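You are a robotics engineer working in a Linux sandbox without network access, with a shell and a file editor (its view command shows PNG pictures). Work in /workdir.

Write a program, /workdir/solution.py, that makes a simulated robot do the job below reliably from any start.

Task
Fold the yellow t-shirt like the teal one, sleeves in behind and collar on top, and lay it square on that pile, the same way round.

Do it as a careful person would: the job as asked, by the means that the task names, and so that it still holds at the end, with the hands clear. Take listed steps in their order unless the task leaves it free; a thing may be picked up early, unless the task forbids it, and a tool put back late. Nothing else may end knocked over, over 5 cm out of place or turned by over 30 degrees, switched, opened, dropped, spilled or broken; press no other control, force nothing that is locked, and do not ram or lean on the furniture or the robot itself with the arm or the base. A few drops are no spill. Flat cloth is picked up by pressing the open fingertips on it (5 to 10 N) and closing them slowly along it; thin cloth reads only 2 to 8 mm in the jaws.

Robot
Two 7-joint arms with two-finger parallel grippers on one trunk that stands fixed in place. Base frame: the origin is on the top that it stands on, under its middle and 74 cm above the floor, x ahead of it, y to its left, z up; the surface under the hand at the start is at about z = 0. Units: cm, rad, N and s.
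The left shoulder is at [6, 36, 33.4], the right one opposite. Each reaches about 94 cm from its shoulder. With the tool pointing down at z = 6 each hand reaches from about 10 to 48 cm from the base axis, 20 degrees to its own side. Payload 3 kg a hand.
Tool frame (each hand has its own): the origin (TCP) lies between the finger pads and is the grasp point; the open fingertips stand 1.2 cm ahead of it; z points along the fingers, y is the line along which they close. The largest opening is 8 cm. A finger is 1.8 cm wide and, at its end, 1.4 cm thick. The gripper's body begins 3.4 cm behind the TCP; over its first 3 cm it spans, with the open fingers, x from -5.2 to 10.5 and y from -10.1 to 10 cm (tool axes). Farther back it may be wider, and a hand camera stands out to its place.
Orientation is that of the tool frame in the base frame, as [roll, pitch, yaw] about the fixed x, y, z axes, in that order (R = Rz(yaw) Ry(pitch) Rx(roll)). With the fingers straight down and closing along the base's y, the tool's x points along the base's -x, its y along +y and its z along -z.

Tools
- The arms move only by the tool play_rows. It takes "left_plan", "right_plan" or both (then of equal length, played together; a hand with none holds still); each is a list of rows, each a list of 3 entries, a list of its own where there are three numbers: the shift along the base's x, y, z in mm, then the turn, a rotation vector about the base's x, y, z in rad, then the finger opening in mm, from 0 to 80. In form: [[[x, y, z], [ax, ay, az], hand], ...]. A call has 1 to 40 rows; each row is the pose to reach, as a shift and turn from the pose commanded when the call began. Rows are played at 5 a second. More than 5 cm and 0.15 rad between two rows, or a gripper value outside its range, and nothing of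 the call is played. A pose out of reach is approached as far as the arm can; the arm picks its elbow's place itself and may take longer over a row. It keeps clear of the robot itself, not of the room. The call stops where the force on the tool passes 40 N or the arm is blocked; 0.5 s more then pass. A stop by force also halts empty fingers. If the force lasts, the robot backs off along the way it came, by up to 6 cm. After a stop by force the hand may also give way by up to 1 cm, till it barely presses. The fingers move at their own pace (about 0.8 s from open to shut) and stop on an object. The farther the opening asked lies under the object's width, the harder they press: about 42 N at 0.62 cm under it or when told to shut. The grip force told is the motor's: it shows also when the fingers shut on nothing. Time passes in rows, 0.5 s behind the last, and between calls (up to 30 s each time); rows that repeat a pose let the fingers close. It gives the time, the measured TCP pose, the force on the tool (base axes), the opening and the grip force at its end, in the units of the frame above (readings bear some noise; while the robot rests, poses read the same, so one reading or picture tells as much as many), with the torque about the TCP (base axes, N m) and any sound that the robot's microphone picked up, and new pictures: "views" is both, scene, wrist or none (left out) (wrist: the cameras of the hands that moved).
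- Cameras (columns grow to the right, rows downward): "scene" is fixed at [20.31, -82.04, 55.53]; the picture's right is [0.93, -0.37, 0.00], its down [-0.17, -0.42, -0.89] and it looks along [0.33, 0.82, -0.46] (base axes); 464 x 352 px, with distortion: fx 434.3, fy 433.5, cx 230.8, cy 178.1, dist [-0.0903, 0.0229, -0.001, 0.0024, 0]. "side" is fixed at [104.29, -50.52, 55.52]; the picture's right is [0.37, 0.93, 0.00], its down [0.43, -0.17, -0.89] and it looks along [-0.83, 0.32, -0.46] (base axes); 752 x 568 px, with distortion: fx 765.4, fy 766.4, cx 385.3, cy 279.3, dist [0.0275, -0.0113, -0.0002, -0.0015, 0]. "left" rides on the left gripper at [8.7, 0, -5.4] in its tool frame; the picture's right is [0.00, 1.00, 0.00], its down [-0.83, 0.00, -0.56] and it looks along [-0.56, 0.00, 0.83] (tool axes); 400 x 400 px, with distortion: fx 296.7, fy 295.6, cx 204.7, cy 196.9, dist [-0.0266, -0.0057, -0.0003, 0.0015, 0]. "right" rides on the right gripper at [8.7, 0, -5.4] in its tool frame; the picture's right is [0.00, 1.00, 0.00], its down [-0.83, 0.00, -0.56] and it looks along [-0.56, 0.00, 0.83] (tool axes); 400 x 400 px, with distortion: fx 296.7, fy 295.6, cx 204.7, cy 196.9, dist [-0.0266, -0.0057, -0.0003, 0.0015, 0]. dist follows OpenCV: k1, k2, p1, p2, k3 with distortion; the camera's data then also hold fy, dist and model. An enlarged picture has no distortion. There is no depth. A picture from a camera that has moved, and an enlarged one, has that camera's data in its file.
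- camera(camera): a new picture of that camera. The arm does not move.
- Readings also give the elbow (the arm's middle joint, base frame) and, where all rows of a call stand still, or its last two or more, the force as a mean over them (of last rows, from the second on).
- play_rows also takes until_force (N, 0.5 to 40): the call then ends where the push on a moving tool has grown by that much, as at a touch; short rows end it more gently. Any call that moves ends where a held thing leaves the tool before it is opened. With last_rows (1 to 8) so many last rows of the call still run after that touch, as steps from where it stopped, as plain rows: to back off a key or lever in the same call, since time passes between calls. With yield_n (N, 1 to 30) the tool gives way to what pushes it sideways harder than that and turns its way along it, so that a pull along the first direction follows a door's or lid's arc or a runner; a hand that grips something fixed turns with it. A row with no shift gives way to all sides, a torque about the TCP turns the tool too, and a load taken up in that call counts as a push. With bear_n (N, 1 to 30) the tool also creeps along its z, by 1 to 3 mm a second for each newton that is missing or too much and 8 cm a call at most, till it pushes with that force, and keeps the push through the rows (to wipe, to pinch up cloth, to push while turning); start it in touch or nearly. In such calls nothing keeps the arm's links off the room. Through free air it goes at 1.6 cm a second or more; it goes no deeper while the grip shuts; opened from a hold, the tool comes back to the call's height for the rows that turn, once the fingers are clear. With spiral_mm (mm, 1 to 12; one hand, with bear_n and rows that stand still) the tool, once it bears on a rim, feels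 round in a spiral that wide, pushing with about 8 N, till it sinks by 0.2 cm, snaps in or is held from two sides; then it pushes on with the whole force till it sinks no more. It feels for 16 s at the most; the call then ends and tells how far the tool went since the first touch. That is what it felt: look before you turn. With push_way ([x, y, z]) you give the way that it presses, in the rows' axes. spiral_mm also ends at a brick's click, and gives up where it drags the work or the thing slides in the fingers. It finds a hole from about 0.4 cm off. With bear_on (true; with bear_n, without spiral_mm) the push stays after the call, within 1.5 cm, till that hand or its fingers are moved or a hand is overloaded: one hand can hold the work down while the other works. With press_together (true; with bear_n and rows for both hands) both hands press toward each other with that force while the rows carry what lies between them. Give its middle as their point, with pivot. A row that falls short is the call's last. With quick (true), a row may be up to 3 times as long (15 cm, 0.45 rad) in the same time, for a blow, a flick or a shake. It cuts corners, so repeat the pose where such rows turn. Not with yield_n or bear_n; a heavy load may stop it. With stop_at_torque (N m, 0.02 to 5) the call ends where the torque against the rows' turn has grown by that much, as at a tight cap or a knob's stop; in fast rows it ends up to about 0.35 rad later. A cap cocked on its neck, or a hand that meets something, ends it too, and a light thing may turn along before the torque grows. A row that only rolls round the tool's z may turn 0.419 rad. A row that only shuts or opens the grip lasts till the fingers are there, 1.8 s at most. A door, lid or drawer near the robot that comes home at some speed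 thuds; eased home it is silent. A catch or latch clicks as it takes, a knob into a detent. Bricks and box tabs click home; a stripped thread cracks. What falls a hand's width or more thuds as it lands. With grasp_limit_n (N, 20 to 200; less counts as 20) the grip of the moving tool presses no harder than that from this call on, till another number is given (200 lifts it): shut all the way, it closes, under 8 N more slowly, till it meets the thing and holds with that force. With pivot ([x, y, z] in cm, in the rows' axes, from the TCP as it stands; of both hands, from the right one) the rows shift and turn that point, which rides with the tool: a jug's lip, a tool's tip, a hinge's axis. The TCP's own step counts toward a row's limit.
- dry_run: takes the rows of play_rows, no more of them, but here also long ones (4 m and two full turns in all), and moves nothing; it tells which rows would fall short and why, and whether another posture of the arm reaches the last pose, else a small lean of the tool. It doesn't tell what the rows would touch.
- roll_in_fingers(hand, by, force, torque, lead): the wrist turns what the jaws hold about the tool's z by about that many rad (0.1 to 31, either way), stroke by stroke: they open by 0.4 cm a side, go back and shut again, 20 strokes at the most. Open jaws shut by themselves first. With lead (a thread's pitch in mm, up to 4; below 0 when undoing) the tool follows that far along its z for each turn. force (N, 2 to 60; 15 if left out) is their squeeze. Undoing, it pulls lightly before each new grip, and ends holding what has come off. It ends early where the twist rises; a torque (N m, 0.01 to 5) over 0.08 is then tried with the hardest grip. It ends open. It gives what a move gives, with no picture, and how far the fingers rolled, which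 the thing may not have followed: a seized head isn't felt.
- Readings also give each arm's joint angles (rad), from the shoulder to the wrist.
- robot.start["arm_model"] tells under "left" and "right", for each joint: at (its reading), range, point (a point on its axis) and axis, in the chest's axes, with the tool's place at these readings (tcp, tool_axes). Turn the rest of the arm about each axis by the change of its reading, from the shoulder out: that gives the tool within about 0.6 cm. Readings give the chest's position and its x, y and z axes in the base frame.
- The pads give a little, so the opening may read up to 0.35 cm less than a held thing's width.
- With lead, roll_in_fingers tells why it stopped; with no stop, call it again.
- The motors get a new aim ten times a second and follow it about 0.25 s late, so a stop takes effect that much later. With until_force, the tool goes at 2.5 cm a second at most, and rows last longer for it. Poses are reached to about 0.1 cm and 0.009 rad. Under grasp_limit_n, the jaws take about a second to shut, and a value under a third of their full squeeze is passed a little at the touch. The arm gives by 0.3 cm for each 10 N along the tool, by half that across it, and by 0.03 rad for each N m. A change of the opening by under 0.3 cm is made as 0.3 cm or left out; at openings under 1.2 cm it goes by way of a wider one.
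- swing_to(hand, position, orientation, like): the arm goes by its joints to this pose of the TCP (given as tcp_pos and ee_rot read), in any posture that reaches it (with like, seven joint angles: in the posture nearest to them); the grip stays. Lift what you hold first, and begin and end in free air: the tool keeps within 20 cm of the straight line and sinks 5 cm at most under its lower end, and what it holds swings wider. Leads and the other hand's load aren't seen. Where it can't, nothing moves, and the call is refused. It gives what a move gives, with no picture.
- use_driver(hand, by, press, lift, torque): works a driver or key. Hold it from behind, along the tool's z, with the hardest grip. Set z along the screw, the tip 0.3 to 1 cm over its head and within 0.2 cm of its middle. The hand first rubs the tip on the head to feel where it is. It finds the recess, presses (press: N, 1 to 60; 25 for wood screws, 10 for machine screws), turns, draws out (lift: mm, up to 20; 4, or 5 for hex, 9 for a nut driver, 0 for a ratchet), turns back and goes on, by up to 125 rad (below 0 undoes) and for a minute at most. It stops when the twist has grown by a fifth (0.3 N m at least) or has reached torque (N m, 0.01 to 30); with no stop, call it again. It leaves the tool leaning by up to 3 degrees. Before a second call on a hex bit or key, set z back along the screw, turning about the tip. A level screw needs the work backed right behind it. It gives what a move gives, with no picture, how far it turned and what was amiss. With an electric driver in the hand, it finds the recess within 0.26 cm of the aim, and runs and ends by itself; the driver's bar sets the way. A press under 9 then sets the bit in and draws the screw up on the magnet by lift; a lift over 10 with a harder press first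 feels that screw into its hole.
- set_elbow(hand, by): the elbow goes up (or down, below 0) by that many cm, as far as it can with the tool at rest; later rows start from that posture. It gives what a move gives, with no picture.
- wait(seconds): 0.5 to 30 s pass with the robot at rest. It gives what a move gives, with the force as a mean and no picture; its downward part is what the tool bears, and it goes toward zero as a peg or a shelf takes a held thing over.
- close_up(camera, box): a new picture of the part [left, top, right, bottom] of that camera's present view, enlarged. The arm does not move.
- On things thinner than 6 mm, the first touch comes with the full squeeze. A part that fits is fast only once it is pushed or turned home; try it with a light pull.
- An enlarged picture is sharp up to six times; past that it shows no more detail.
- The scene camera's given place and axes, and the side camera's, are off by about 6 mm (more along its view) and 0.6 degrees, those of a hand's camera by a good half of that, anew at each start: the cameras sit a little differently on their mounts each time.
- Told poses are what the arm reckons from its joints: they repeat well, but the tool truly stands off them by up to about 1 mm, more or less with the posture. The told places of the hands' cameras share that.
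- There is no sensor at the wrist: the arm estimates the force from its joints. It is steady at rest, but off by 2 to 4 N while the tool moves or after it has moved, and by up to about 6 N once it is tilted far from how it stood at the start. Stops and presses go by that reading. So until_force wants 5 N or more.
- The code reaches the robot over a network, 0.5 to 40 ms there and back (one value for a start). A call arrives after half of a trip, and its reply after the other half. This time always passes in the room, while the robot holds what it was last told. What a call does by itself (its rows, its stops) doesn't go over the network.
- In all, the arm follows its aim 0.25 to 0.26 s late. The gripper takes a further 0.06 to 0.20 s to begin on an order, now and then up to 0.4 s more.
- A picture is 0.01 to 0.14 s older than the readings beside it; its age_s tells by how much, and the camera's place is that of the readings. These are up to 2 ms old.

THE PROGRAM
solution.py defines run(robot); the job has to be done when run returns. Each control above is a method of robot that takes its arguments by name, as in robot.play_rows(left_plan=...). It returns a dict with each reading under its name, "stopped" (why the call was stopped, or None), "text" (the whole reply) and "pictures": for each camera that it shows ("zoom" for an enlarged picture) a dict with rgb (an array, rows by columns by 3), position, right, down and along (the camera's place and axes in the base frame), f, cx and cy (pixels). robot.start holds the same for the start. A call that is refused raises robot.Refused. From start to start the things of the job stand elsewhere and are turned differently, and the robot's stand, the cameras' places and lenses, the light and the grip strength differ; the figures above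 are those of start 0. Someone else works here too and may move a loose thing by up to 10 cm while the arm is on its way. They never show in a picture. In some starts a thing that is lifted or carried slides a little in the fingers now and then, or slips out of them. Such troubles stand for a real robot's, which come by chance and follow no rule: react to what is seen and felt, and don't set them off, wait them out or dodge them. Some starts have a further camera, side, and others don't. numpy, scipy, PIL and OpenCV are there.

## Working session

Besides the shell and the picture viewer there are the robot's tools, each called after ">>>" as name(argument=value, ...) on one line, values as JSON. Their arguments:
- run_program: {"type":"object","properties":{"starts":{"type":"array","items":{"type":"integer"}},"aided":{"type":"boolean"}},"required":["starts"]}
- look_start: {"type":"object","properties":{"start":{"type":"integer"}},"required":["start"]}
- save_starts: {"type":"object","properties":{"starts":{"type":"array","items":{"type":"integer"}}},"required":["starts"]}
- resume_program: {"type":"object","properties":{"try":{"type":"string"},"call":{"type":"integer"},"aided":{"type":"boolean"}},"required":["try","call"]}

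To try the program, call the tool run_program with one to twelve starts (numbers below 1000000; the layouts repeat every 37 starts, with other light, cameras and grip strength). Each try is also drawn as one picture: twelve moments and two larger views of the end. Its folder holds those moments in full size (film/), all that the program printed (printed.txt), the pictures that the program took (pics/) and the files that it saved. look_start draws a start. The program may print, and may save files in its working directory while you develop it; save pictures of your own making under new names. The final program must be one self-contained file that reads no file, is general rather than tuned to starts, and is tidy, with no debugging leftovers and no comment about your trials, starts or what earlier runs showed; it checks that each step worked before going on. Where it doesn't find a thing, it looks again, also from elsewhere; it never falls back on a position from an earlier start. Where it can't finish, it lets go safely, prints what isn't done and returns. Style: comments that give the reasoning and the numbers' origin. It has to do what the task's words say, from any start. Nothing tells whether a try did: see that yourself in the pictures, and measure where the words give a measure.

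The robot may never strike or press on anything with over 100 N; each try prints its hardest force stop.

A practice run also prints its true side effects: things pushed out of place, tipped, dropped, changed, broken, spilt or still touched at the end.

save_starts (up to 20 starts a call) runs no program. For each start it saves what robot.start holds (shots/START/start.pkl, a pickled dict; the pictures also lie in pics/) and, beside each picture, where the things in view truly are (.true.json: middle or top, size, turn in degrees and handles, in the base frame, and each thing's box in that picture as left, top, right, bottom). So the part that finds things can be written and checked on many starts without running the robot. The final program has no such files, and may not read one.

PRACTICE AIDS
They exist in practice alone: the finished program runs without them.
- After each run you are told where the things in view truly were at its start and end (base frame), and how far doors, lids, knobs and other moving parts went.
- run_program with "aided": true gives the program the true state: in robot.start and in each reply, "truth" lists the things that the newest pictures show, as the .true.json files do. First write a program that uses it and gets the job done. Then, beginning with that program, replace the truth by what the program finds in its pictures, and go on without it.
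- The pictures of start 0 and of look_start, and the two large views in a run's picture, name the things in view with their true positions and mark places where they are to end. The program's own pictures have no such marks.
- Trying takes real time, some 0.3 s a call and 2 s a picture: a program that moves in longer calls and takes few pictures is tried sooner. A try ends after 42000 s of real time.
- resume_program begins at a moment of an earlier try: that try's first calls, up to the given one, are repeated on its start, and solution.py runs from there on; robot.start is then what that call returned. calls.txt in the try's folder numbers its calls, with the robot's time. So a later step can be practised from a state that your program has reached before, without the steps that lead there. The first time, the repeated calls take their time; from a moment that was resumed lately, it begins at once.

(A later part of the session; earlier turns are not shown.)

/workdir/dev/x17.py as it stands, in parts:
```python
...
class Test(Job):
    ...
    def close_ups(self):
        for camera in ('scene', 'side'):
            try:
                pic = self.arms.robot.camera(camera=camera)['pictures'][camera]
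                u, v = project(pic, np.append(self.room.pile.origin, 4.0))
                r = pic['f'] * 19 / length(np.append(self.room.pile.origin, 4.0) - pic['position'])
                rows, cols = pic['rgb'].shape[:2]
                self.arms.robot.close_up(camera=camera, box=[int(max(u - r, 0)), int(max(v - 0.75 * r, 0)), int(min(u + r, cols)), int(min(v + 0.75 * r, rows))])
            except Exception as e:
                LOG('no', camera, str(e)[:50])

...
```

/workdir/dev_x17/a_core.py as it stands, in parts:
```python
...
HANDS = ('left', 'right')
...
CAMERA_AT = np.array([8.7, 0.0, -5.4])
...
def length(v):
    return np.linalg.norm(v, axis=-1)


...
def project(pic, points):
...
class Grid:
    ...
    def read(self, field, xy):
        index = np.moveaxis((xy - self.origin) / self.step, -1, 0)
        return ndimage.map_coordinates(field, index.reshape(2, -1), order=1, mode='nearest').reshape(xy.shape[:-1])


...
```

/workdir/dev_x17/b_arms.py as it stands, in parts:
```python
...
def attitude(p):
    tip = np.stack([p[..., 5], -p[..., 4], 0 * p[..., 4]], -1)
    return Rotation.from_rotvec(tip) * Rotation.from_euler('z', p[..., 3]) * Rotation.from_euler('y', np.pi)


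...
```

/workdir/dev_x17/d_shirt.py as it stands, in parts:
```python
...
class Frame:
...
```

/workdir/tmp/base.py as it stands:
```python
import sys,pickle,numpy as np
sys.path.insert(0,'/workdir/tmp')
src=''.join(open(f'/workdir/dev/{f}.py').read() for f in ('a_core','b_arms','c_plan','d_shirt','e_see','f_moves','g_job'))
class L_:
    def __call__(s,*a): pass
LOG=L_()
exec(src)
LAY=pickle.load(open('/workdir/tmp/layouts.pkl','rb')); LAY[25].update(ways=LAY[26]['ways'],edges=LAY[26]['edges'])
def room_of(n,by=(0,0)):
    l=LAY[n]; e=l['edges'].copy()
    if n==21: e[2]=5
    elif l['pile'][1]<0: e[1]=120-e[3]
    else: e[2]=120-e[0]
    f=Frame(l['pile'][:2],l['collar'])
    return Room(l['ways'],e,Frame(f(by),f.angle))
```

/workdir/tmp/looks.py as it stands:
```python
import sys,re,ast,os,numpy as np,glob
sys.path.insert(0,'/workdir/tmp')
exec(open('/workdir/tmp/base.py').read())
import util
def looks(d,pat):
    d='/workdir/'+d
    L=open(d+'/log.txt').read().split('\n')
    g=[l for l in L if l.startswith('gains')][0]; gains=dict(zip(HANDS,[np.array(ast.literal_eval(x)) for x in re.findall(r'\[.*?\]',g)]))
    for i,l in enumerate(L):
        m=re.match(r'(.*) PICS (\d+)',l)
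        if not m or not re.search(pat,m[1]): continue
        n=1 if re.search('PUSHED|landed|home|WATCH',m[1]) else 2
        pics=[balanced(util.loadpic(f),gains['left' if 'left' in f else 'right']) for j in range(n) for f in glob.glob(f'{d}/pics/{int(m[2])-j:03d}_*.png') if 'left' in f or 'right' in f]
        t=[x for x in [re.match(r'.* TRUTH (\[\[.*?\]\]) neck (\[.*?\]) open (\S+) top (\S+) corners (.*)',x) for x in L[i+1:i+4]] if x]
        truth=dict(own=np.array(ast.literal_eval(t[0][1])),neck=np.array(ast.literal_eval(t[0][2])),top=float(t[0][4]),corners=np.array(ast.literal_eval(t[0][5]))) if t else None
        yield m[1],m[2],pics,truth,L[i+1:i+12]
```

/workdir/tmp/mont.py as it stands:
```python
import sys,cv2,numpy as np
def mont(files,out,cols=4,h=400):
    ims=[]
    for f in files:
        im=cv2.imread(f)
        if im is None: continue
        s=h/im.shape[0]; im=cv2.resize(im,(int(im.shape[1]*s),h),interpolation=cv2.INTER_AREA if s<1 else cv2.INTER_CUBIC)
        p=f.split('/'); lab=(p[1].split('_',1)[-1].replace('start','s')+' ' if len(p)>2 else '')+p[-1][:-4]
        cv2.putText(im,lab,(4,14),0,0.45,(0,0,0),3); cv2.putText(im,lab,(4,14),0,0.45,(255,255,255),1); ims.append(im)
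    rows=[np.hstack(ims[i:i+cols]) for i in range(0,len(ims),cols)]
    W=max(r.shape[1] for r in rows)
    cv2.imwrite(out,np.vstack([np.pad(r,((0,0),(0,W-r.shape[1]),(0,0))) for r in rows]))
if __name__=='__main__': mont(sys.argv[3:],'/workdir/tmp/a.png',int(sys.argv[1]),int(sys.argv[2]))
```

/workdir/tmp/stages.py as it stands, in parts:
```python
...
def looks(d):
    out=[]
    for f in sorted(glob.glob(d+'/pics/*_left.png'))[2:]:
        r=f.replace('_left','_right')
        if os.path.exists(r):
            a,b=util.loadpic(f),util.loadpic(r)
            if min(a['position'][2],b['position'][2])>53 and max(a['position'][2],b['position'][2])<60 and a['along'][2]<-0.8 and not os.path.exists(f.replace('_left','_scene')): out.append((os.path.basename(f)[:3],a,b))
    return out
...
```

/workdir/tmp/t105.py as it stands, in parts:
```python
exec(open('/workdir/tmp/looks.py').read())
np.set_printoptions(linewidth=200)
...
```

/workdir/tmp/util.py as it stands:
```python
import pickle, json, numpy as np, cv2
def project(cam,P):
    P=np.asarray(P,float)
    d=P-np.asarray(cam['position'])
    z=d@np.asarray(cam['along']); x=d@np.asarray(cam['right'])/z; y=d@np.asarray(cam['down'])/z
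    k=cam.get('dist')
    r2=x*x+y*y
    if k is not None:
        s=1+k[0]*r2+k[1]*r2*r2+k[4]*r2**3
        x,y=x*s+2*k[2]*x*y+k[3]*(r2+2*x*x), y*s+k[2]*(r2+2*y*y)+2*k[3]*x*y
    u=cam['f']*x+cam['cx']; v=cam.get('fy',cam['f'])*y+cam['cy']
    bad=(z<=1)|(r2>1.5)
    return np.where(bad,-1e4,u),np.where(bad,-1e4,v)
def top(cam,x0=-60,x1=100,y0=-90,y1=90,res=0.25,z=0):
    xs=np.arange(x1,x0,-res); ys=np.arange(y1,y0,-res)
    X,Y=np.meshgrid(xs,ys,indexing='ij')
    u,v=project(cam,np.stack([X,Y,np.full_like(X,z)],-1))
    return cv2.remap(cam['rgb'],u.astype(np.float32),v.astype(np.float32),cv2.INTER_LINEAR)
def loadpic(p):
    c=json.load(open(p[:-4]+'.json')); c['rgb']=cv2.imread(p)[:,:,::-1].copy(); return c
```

View /workdir/tmp/a.png

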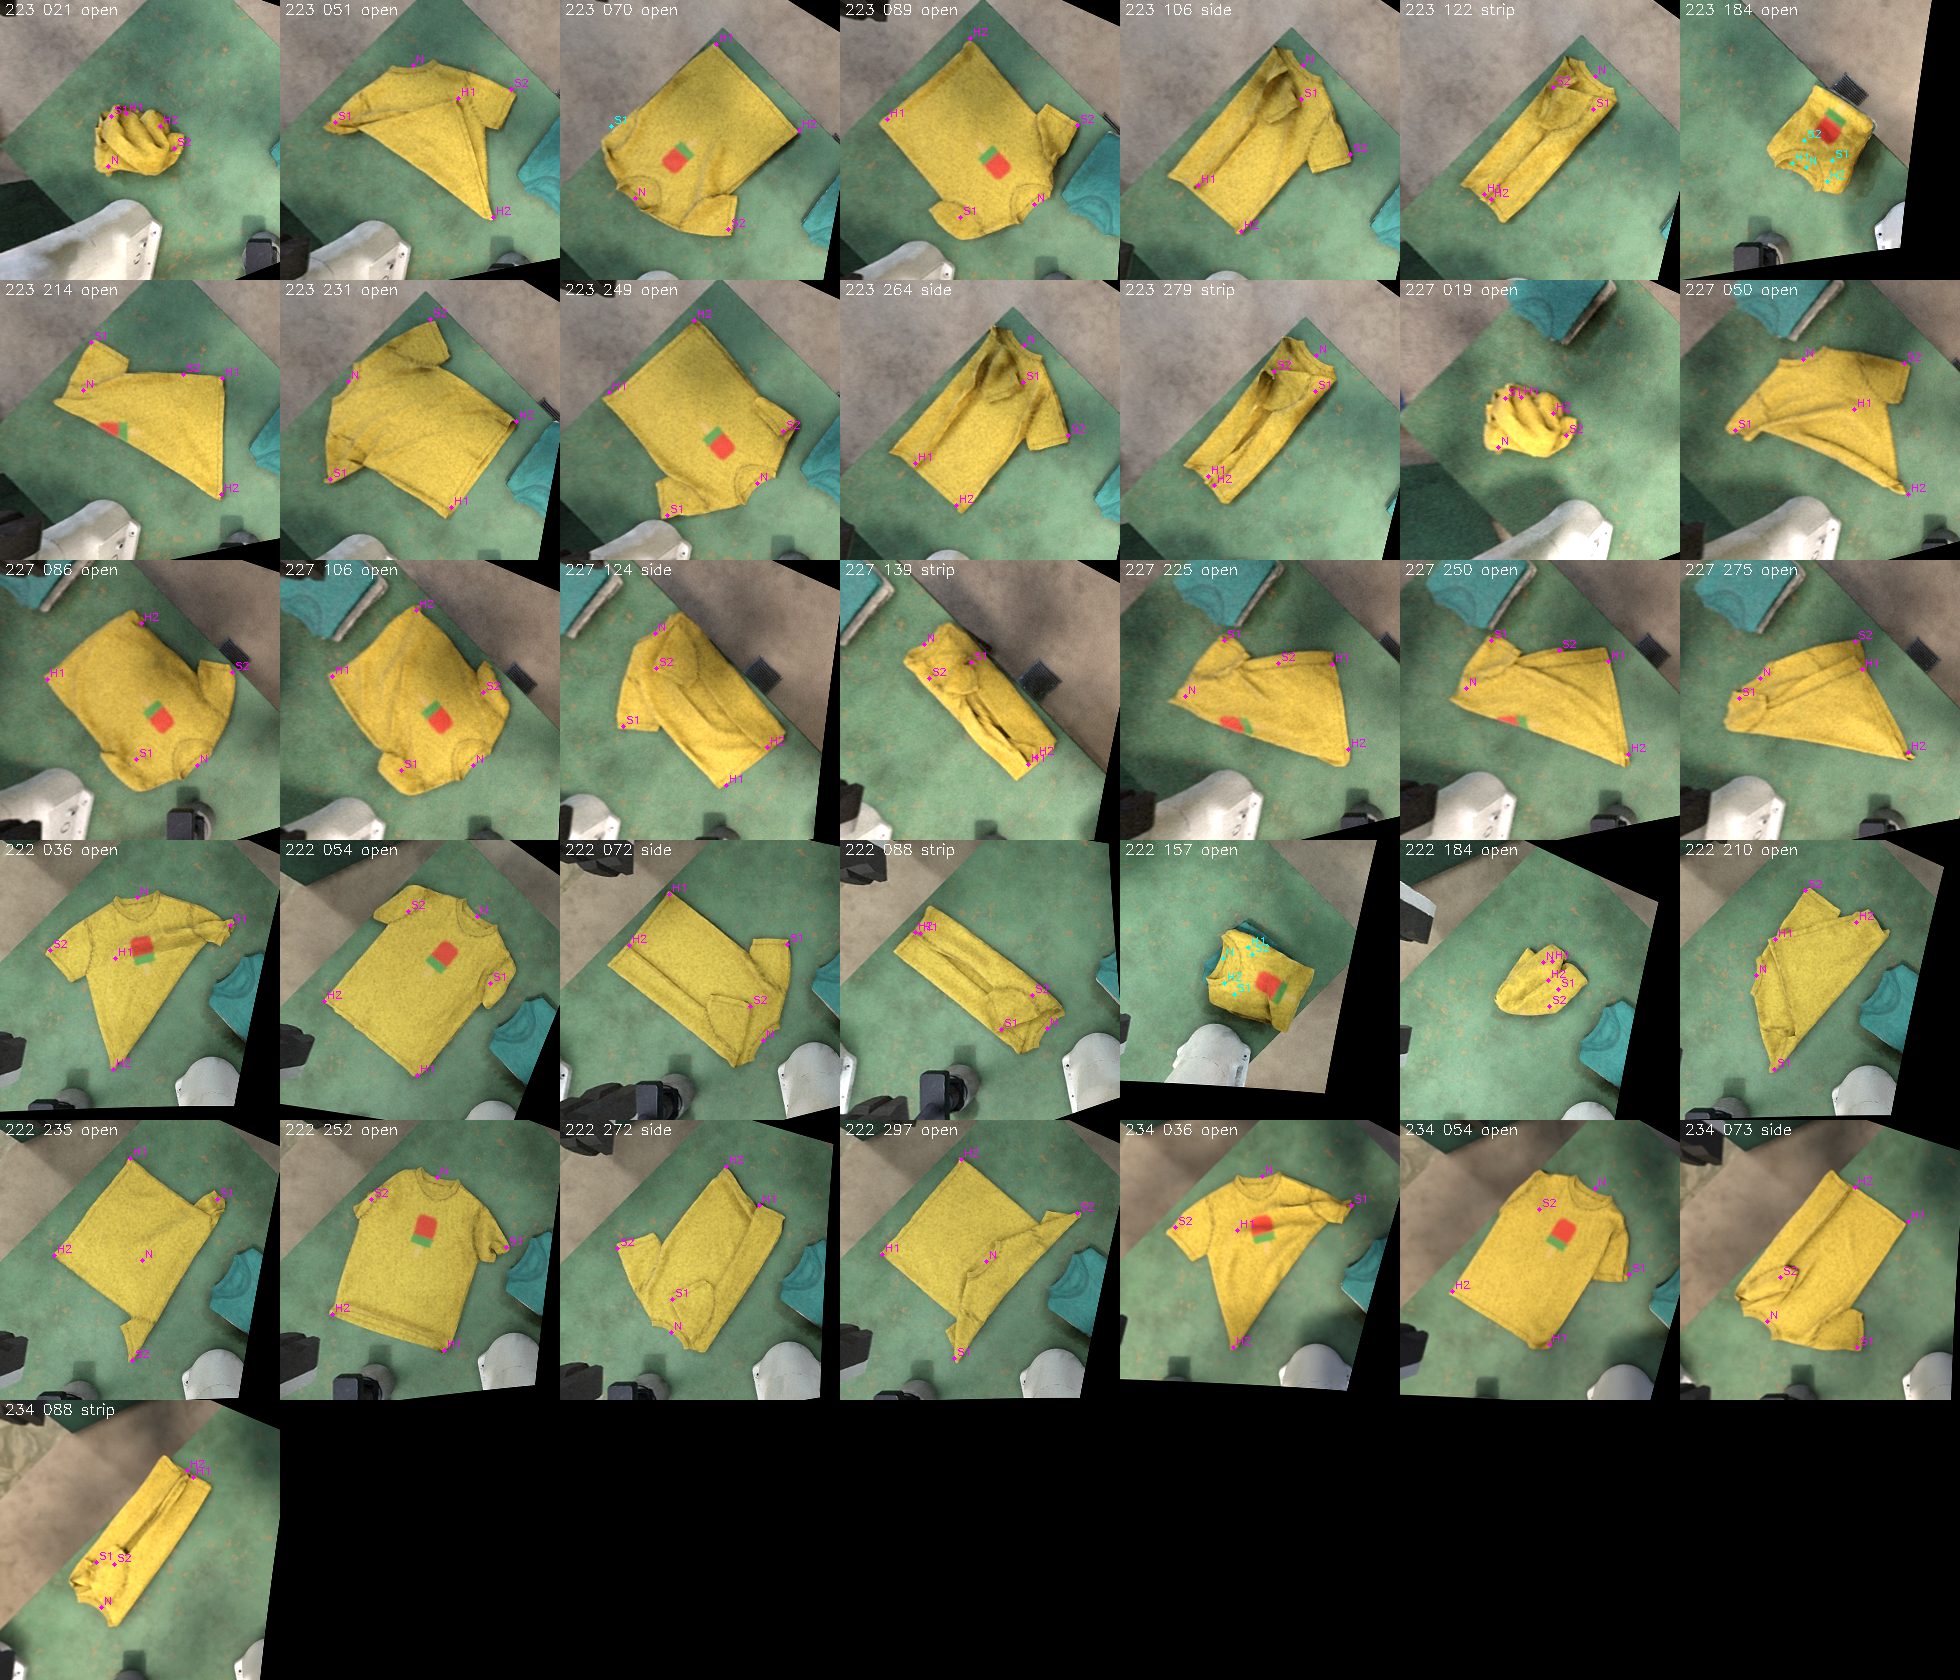

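```bash
cd /workdir; for n in 222 225 229 234 239 242 250 223 227; do echo "== $n"; grep -B7 -A7 '^TRANSFER' runs/030_start$n/log.txt | grep -E '^(m[0-9]|TRANS|REPINCH)' | sed -E 's/ e[0-9]+ q\[[^]]*\]//g; s/real=[0-9]+ //; s/\{.bear.*/BEAR/; s/, /,/g' | awk '/BEAR|REPINCH|TRANSFER/{print; if($1=="TRANSFER")k=3; next} k>0{print; k--}' | cut -c1-190; done; python tmp/mont.py 4 480 $(for n in 222 225 229 234 239 242 250 223 227; do ls runs/030_start$n/pics/*zoom*.png | head -2; done)
```

```text
== 222
m81 t=237.3 rows=4 l:[21.5,-1.7,1.3,-1.2,0.0,-0.1] F[0.7,2.0,7.2] w0.33 ERR0.9 BEAR
REPINCH ['left'] [0.33]
m84 t=241.3 rows=4 l:[21.7,-1.9,1.3,-1.2,0.0,-0.1] F[-0.6,1.2,7.2] w0.3 ERR0.9 BEAR
TRANSFER {'far': 2.0,'land': 2.0}
m85 t=244.8 rows=15 l:[44.1,-15.3,28.8,-1.2,0.1,-0.2] F[0.0,1.7,-0.9] w0.3 r:[56.2,-25.4,28.8,2.5,-0.2,0.2] F[-1.8,0.2,-2.3] w0.59  
m86 t=249.0 rows=16 l:[26.0,-38.2,7.0,-1.2,0.0,-0.0] F[1.3,-1.0,1.7] w0.3 r:[38.4,-47.9,6.9,2.5,-0.5,0.3] F[-0.2,2.3,-0.9] w0.59  
m87 t=250.2 rows=1 l:[26.0,-38.2,6.9,-1.2,0.0,-0.0] F[-0.2,-0.8,1.3] w2.0 r:[38.5,-48.0,6.9,2.5,-0.5,0.3] F[-0.5,0.3,-1.1] w2.0  
== 225
m76 t=240.2 rows=4 l:[20.0,-1.8,1.8,-0.6,0.2,-0.1] F[-0.8,-0.4,6.8] w0.4 r:[31.8,-10.5,2.0,2.5,-0.0,0.0] F[0.2,-1.0,7.6] w0.67 BEAR
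TRANSFER {'far': 0.0,'land': 2.0}
m77 t=244.5 rows=18 l:[51.6,-24.3,28.2,-0.8,0.3,-0.4] F[1.5,0.3,-1.0] w0.38 r:[62.7,-35.7,28.2,2.4,0.0,0.0] F[-2.6,1.2,-0.8] w0.65  
m78 t=248.2 rows=16 l:[31.8,-44.3,6.9,-0.8,0.2,-0.5] F[3.1,-1.0,-0.6] w0.38 r:[43.0,-55.9,7.0,2.4,-0.2,0.2] F[-1.8,2.1,1.2] w0.65  
m79 t=249.5 rows=1 l:[31.7,-44.3,6.8,-0.8,0.2,-0.5] F[1.3,0.0,-0.6] w1.98 r:[43.0,-55.9,6.9,2.4,-0.2,0.2] F[-1.0,-0.1,0.2] w2.03  
== 229
m86 t=249.4 rows=4 l:[20.4,0.0,1.8,-0.7,0.1,-0.1] F[1.6,2.7,7.1] w0.39 r:[32.3,-9.2,2.1,2.5,-0.0,0.0] F[-2.7,-2.6,9.1] w0.52 BEAR
REPINCH ['left'] [0.39]
m89 t=254.2 rows=4 l:[20.7,-0.2,1.8,-0.7,0.1,-0.1] F[-0.7,0.1,9.4] w0.49 BEAR
TRANSFER {'far': 2.0,'land': 0.0}
m90 t=257.9 rows=16 l:[50.5,-14.5,29.8,-0.8,0.4,-0.4] F[2.1,-1.5,-2.7] w0.47 r:[61.5,-26.0,29.8,2.4,0.0,0.0] F[-4.0,1.0,-0.1] w0.49  
m91 t=262.0 rows=18 l:[29.4,-35.5,6.8,-0.8,0.2,-0.5] F[3.2,-2.3,-1.3] w0.47 r:[40.3,-46.8,7.0,2.4,-0.0,0.0] F[-1.2,1.3,3.5] w0.51  
m92 t=263.1 rows=1 l:[29.3,-35.5,6.8,-0.8,0.2,-0.5] F[2.0,0.9,-0.4] w3.17 r:[40.3,-46.8,6.8,2.4,-0.0,0.0] F[0.2,-1.4,2.0] w3.2  
== 234
m77 t=243.7 rows=4 l:[43.1,4.0,1.6,-2.2,-0.1,-0.1] F[-2.0,-1.2,8.2] w0.61 r:[34.2,-8.4,2.2,1.0,0.0,0.0] F[-1.4,1.1,8.0] w0.68 BEAR
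TRANSFER {'far': 0.0,'land': 0.0}
m78 t=248.0 rows=19 l:[50.1,-19.9,28.9,-0.7,0.3,-0.4] F[0.6,-2.7,0.0] w0.43 r:[62.2,-31.2,29.0,2.4,0.0,-0.0] F[-1.4,1.5,-0.8] w0.6  
m79 t=251.8 rows=16 l:[31.0,-41.5,7.0,-0.7,0.2,-0.5] F[0.0,-1.0,1.6] w0.43 r:[43.1,-52.8,6.9,2.4,-0.2,0.2] F[-0.7,1.5,0.9] w0.6  
m80 t=252.9 rows=1 l:[31.0,-41.5,7.0,-0.7,0.2,-0.5] F[-1.5,0.2,0.6] w3.23 r:[43.2,-52.8,6.9,2.4,-0.2,0.2] F[0.2,-0.2,0.6] w3.19  
== 239
m81 t=257.0 rows=4 l:[49.0,2.9,1.7,-2.2,-0.1,-0.1] F[-2.3,3.8,8.2] w0.4 r:[39.8,-9.4,2.0,0.9,0.0,0.0] F[0.1,-1.9,9.9] w0.65 BEAR
TRANSFER {'far': 2.0,'land': 2.0}
m82 t=261.1 rows=18 l:[40.5,-8.4,28.6,-0.6,0.3,-0.4] F[0.7,-0.5,-0.3] w0.36 r:[54.0,-17.8,28.6,2.6,0.0,-0.0] F[-0.4,0.4,0.9] w0.61  
m83 t=264.9 rows=16 l:[25.0,-32.3,6.9,-0.6,0.2,-0.5] F[-1.4,0.5,0.6] w0.36 r:[38.3,-41.6,7.1,2.6,0.0,0.0] F[-1.3,0.5,5.4] w0.61  
m84 t=266.0 rows=1 l:[25.0,-32.3,6.9,-0.6,0.2,-0.5] F[-2.2,0.2,0.2] w1.94 r:[38.3,-41.6,7.0,2.6,0.0,0.0] F[-1.0,-0.8,1.6] w2.02  
== 242
m90 t=272.6 rows=4 l:[47.7,1.9,2.0,-2.2,-0.0,-0.0] F[-1.3,-1.7,8.3] w0.66 r:[38.5,-9.6,1.8,0.9,0.1,0.2] F[-2.9,2.4,7.9] w0.72 BEAR
TRANSFER {'far': 0.0,'land': 0.0}
m91 t=277.0 rows=18 l:[41.9,-9.6,29.5,-0.6,0.3,-0.4] F[2.0,-2.0,0.8] w0.58 r:[54.8,-18.7,29.6,2.5,-0.0,0.0] F[-3.7,3.6,0.4] w0.67  
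m92 t=281.3 rows=16 l:[25.4,-33.8,7.0,-0.6,0.2,-0.5] F[4.0,-0.7,1.4] w0.58 r:[38.0,-43.1,6.9,2.5,0.0,0.0] F[-1.0,4.3,3.1] w0.69  
m93 t=282.4 rows=1 l:[25.3,-33.8,7.0,-0.6,0.2,-0.5] F[1.5,0.8,1.1] w3.17 r:[38.0,-43.1,6.9,2.5,0.0,0.0] F[-0.7,2.6,1.0] w3.18  
== 250
m77 t=224.0 rows=4 l:[21.7,-1.5,2.1,-0.7,0.1,-0.1] F[1.5,2.7,7.1] w0.66 r:[33.5,-10.8,2.0,2.5,-0.0,0.0] F[-1.3,-1.0,6.2] w0.63 BEAR
TRANSFER {'far': 2.0,'land': 0.0}
m78 t=227.8 rows=15 l:[45.1,-13.2,28.7,-0.6,0.3,-0.4] F[1.7,0.7,-0.4] w0.63 r:[58.1,-22.8,29.0,2.5,0.0,0.0] F[-2.1,1.5,0.3] w0.59  
m79 t=231.5 rows=16 l:[28.6,-36.8,7.2,-0.6,0.2,-0.5] F[3.3,2.1,2.3] w0.59 r:[41.4,-46.4,7.0,2.5,0.0,-0.0] F[-2.6,2.7,0.6] w0.63  
m80 t=232.5 rows=1 l:[28.3,-36.8,7.0,-0.6,0.2,-0.5] F[-1.7,0.9,2.0] w3.18 r:[41.4,-46.4,6.8,2.5,-0.0,-0.0] F[-1.2,1.2,0.5] w3.22  
== 223
m103 t=304.3 rows=4 l:[54.1,34.8,1.8,-2.3,-0.1,-0.2] F[0.6,0.0,6.9] w0.57 r:[44.0,23.3,1.9,0.9,0.1,0.2] F[1.2,-1.6,7.3] w0.55 BEAR
TRANSFER {'far': 2.0,'land': 0.0}
m104 t=308.9 rows=16 l:[26.3,16.9,28.2,-2.3,-0.0,0.0] F[-0.5,-0.4,-0.4] w0.55 r:[16.2,4.7,28.2,0.9,0.2,0.2] F[2.7,-0.1,1.2] w0.53  
m105 t=312.8 rows=17 l:[48.5,-0.8,7.0,-2.3,-0.2,-0.2] F[-1.3,0.2,2.3] w0.55 r:[38.6,-13.0,7.0,0.9,0.0,0.0] F[0.1,-0.5,4.2] w0.53  
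m106 t=319.0 rows=1 l:[48.5,-0.8,6.9,-2.3,-0.2,-0.2] F[0.0,0.1,0.3] w3.17 r:[38.7,-13.1,6.9,0.9,0.0,0.0] F[0.7,-0.8,1.6] w3.23  
m214 t=573.0 rows=4 l:[52.9,34.6,1.5,-2.2,-0.2,-0.3] F[-1.9,0.0,6.8] w0.33 ERR0.8 BEAR
REPINCH ['left'] [0.33]
m217 t=577.6 rows=4 l:[52.7,34.2,1.5,-2.2,-0.2,-0.3] F[-2.0,-0.6,7.6] w0.35 ERR0.8 BEAR
TRANSFER {'far': 2.0,'land': 0.0}
m218 t=581.3 rows=16 l:[28.4,17.7,29.0,-2.2,-0.0,0.0] F[0.9,-0.5,-0.7] w0.35 r:[18.7,5.8,28.9,0.9,0.2,0.2] F[2.4,-0.6,2.1] w0.57  
m219 t=585.5 rows=18 l:[51.1,-0.8,7.0,-2.3,-0.0,-0.0] F[-1.8,0.0,0.8] w0.35 r:[41.3,-12.5,7.0,0.9,0.2,0.2] F[-0.6,0.3,3.8] w0.57  
m220 t=586.6 rows=1 l:[51.1,-0.8,6.9,-2.3,-0.0,-0.0] F[-0.6,0.2,0.5] w3.15 r:[41.3,-12.5,7.0,0.9,0.2,0.2] F[0.6,-1.5,1.7] w3.19  
== 227
m107 t=308.9 rows=4 r:[45.3,-2.8,1.6,2.3,-0.1,0.1] F[1.1,1.0,8.0] w0.37 BEAR
REPINCH ['right'] [0.37]
m110 t=317.6 rows=4 r:[45.1,-2.5,1.7,2.3,-0.1,0.1] F[-0.9,0.2,7.8] w0.73 BEAR
TRANSFER {'far': 0.0,'land': 2.0}
m111 t=322.4 rows=21 l:[49.7,52.7,28.6,-2.2,-0.1,-0.2] F[-0.3,-3.7,-0.8] w0.61 r:[40.3,39.2,28.6,0.9,0.2,0.5] F[0.2,0.8,-1.1] w0.36  
m112 t=326.1 rows=16 l:[72.9,35.6,6.9,-2.2,-0.0,0.0] F[-1.2,-0.9,0.7] w0.6 r:[63.5,22.6,6.9,1.0,0.4,0.4] F[0.7,1.2,0.0] w0.37  
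m113 t=327.0 rows=1 l:[73.0,35.6,6.8,-2.2,-0.0,0.0] F[0.0,-0.7,-0.8] w2.0 r:[63.6,22.6,6.9,1.0,0.4,0.4] F[0.5,0.1,-0.8] w1.96  
```

View /workdir/tmp/a.png

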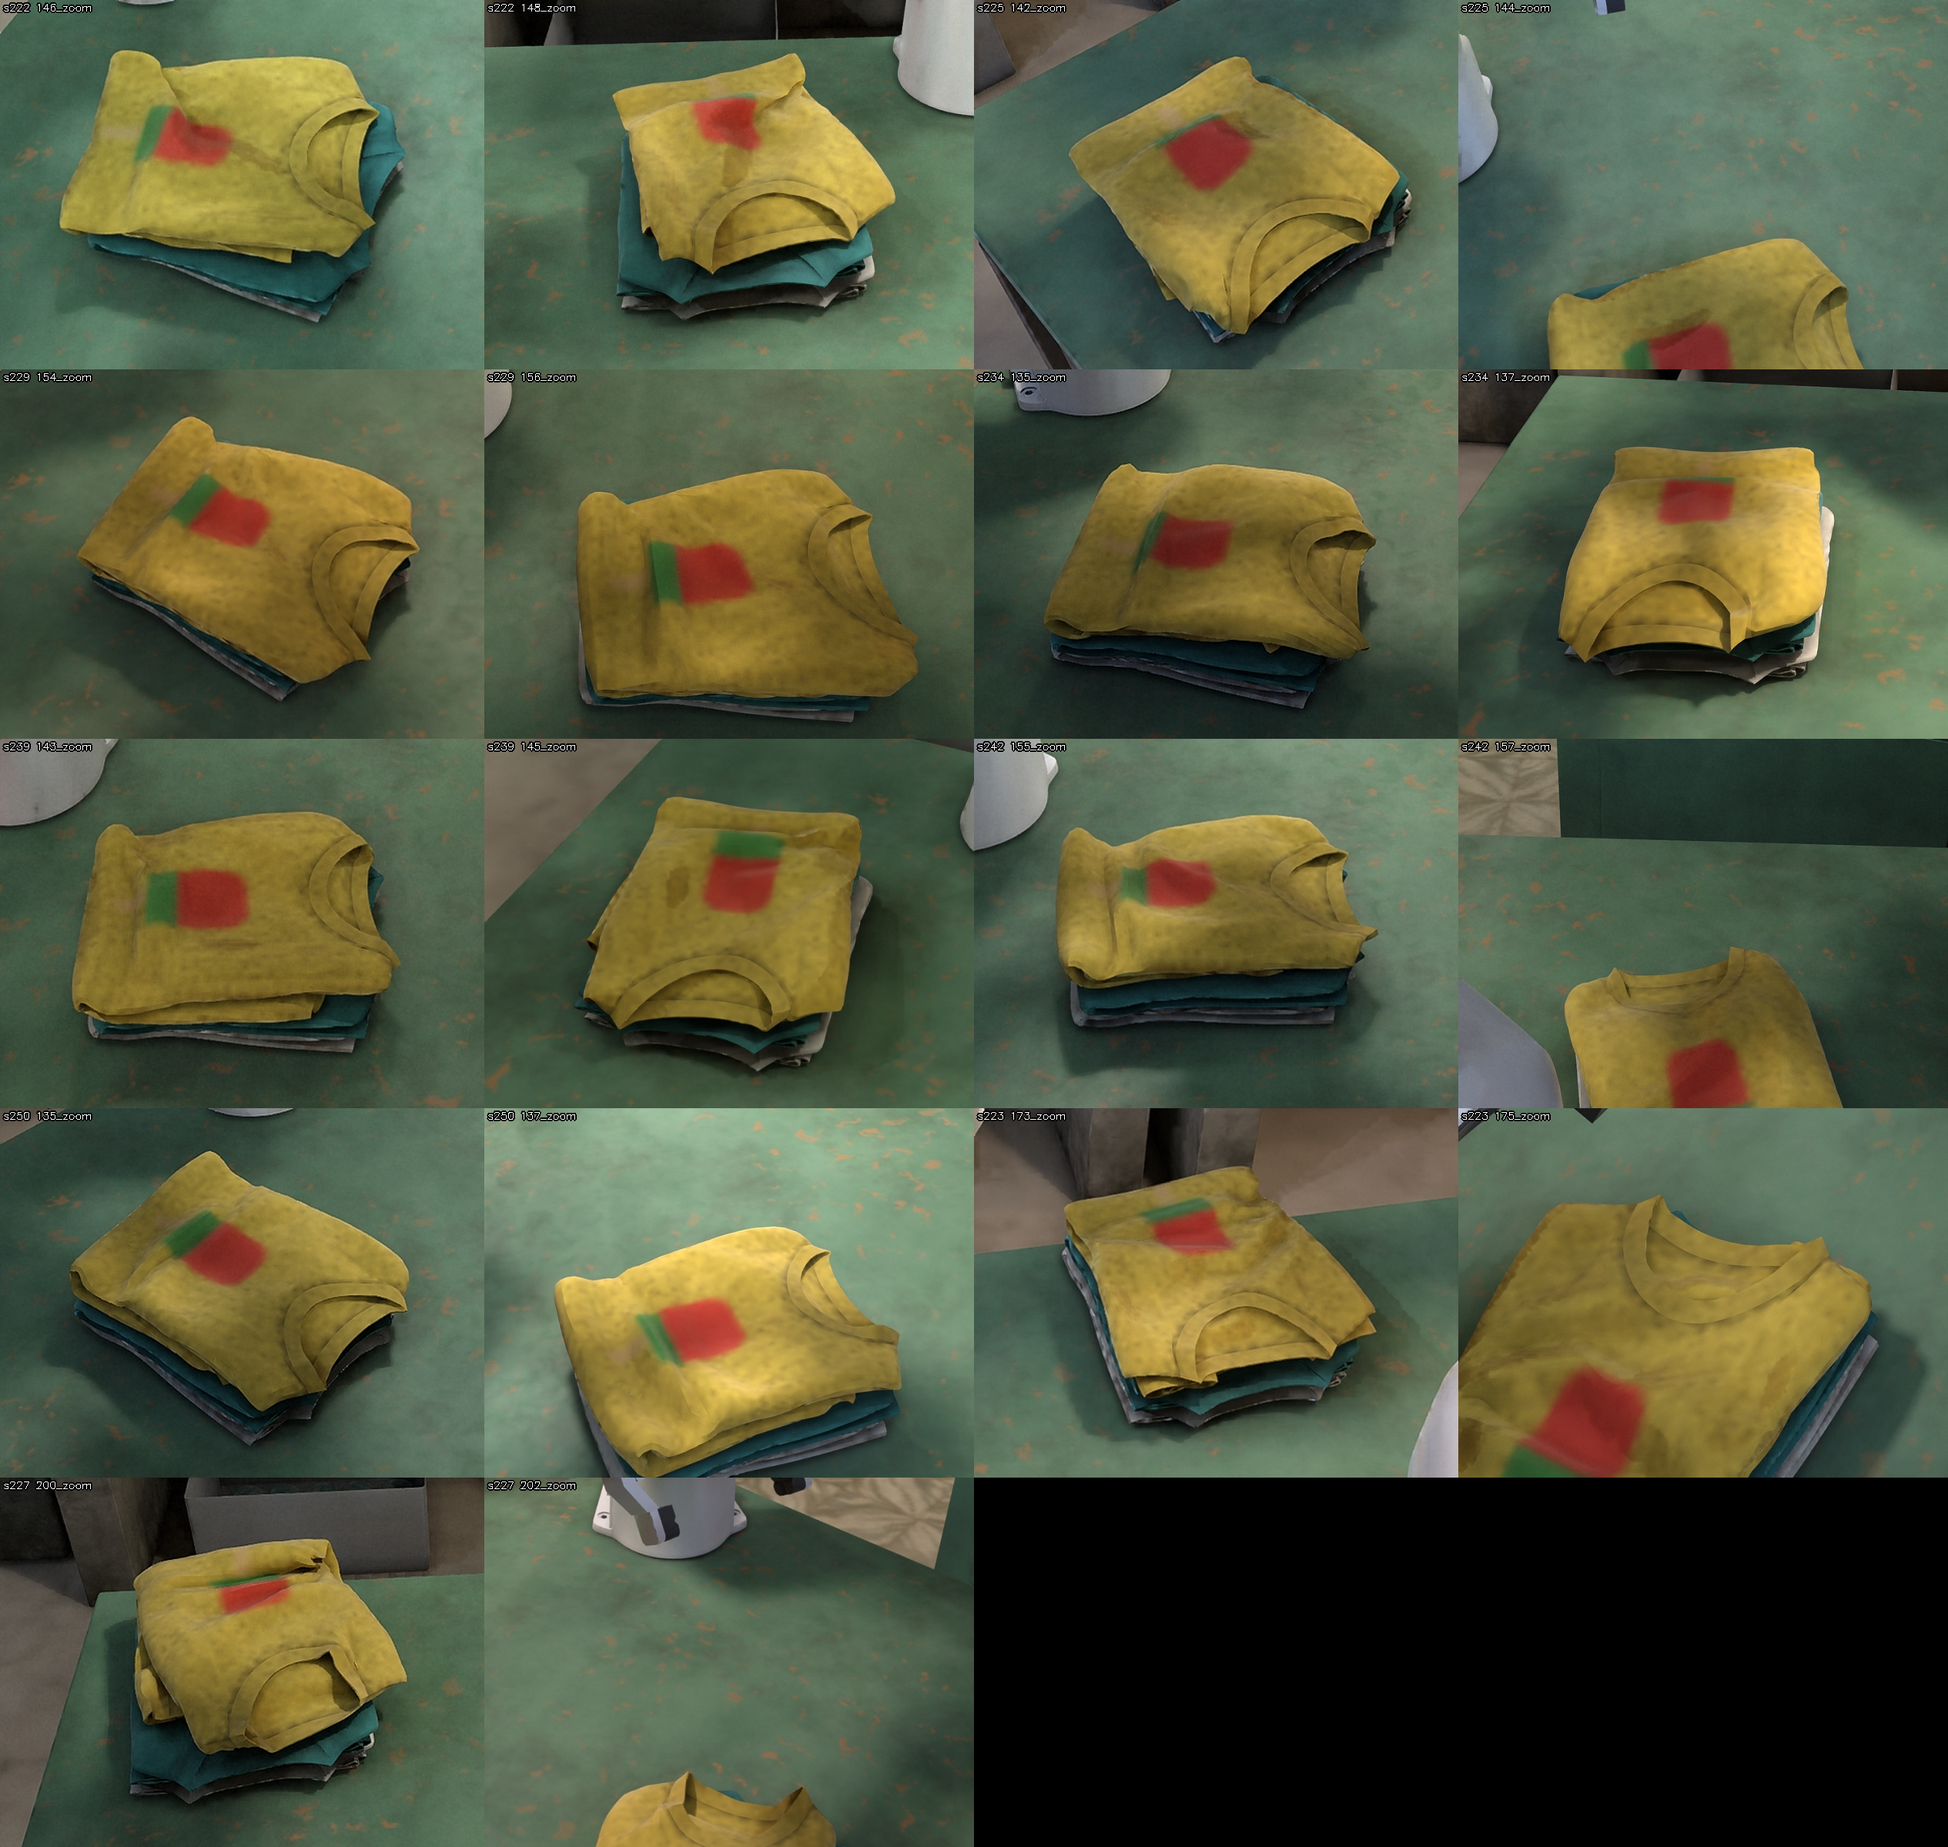

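```bash
cd /workdir; cat > tmp/pinchview.py <<'EOF'
"""pinchview.py TAG cols px runs...: hover pictures with the pinch marked, for the pinch before each line matching TAG"""
exec(open('/workdir/tmp/looks.py').read())
import json
tag,cols,px=sys.argv[1],int(sys.argv[2]),int(sys.argv[3]); tiles=[]
after=os.environ.get('AFTER'); Z=float(os.environ.get('Z',1.2)); R=float(os.environ.get('R',7))
for d in sys.argv[4:]:
    L=open(d+'/log.txt').read().split('\n')
    files=sorted(glob.glob(d+'/pics/*_left.png')+glob.glob(d+'/pics/*_right.png'))
    for i,l in enumerate(L):
        if not re.match(tag,l): continue
        if after: j=next((k for k in range(i,len(L)) if 'bear_n' in L[k]),None)
        else: j=next((k for k in range(i,0,-1) if 'bear_n' in L[k] and ' l:' in L[k] and ' r:' in L[k]),None)
        if j is None: continue
        num=int(next(re.search(r'PICS (\d+)',L[k])[1] for k in range(j,0,-1) if ' PICS ' in L[k]))
        ms=[L[k] for k in range(j,0,-1) if re.match(r'm\d+ ',L[k])][:3]
        for h in HANDS:
            g=lambda s:(lambda m:m and (np.array(ast.literal_eval(m[1])),float(m[2])))(re.search(h[0]+r':(\[.*?\]) F\[.*?\] w(\S+)',s))
            if not g(ms[0]): continue
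            (p,w),(_,op),(hv,_)=g(ms[0]),g(ms[1]),g(ms[2])
            eye=hv[:3]+attitude(np.r_[hv,0]).apply(CAMERA_AT)
            cand=[f for f in files if h in f and int(os.path.basename(f)[:3])>num][:40]
            pics=[util.loadpic(f) for f in cand]
            pic=min(pics,key=lambda q:length(np.array(q['position'])-eye))
            tip=p[:2]+1.2*p[4:6]; F=Frame(tip,p[3])
            g2=np.moveaxis(np.indices((px,px)),0,-1)[...,::-1]*[1,-1]*(2*R/px)+[-R,R]
            u,v=project(pic,np.dstack([F(g2.reshape(-1,2)).reshape(px,px,2),np.full((px,px),Z)]))
            im=cv2.remap(pic['rgb'],u,v,cv2.INTER_LINEAR)[...,::-1].copy(); s=px/2/R
            for k in (1,-1): cv2.rectangle(im,(int(px/2+k*op/2*s),int(px/2-0.9*s)),(int(px/2+k*(op/2+1.4)*s),int(px/2+0.9*s)),(255,0,255),1)
            cv2.circle(im,(px//2,px//2),2,(255,0,255),-1)
            cv2.putText(im,f'{d[-3:]} {h[0]} w{w} z{p[2]}',(3,14),0,0.5,(255,255,255),1); tiles.append(im)
tiles+=[tiles[0]*0]*(-len(tiles)%cols)
cv2.imwrite('/workdir/tmp/a.png',np.vstack([np.hstack(tiles[i:i+cols]) for i in range(0,len(tiles),cols)]))
EOF
python tmp/pinchview.py TRANSFER 6 300 runs/030_start{222,225,229,234,239,242,250,223,227} runs/029_start{74,83,92,78,75}
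```

```text
(no output)
```

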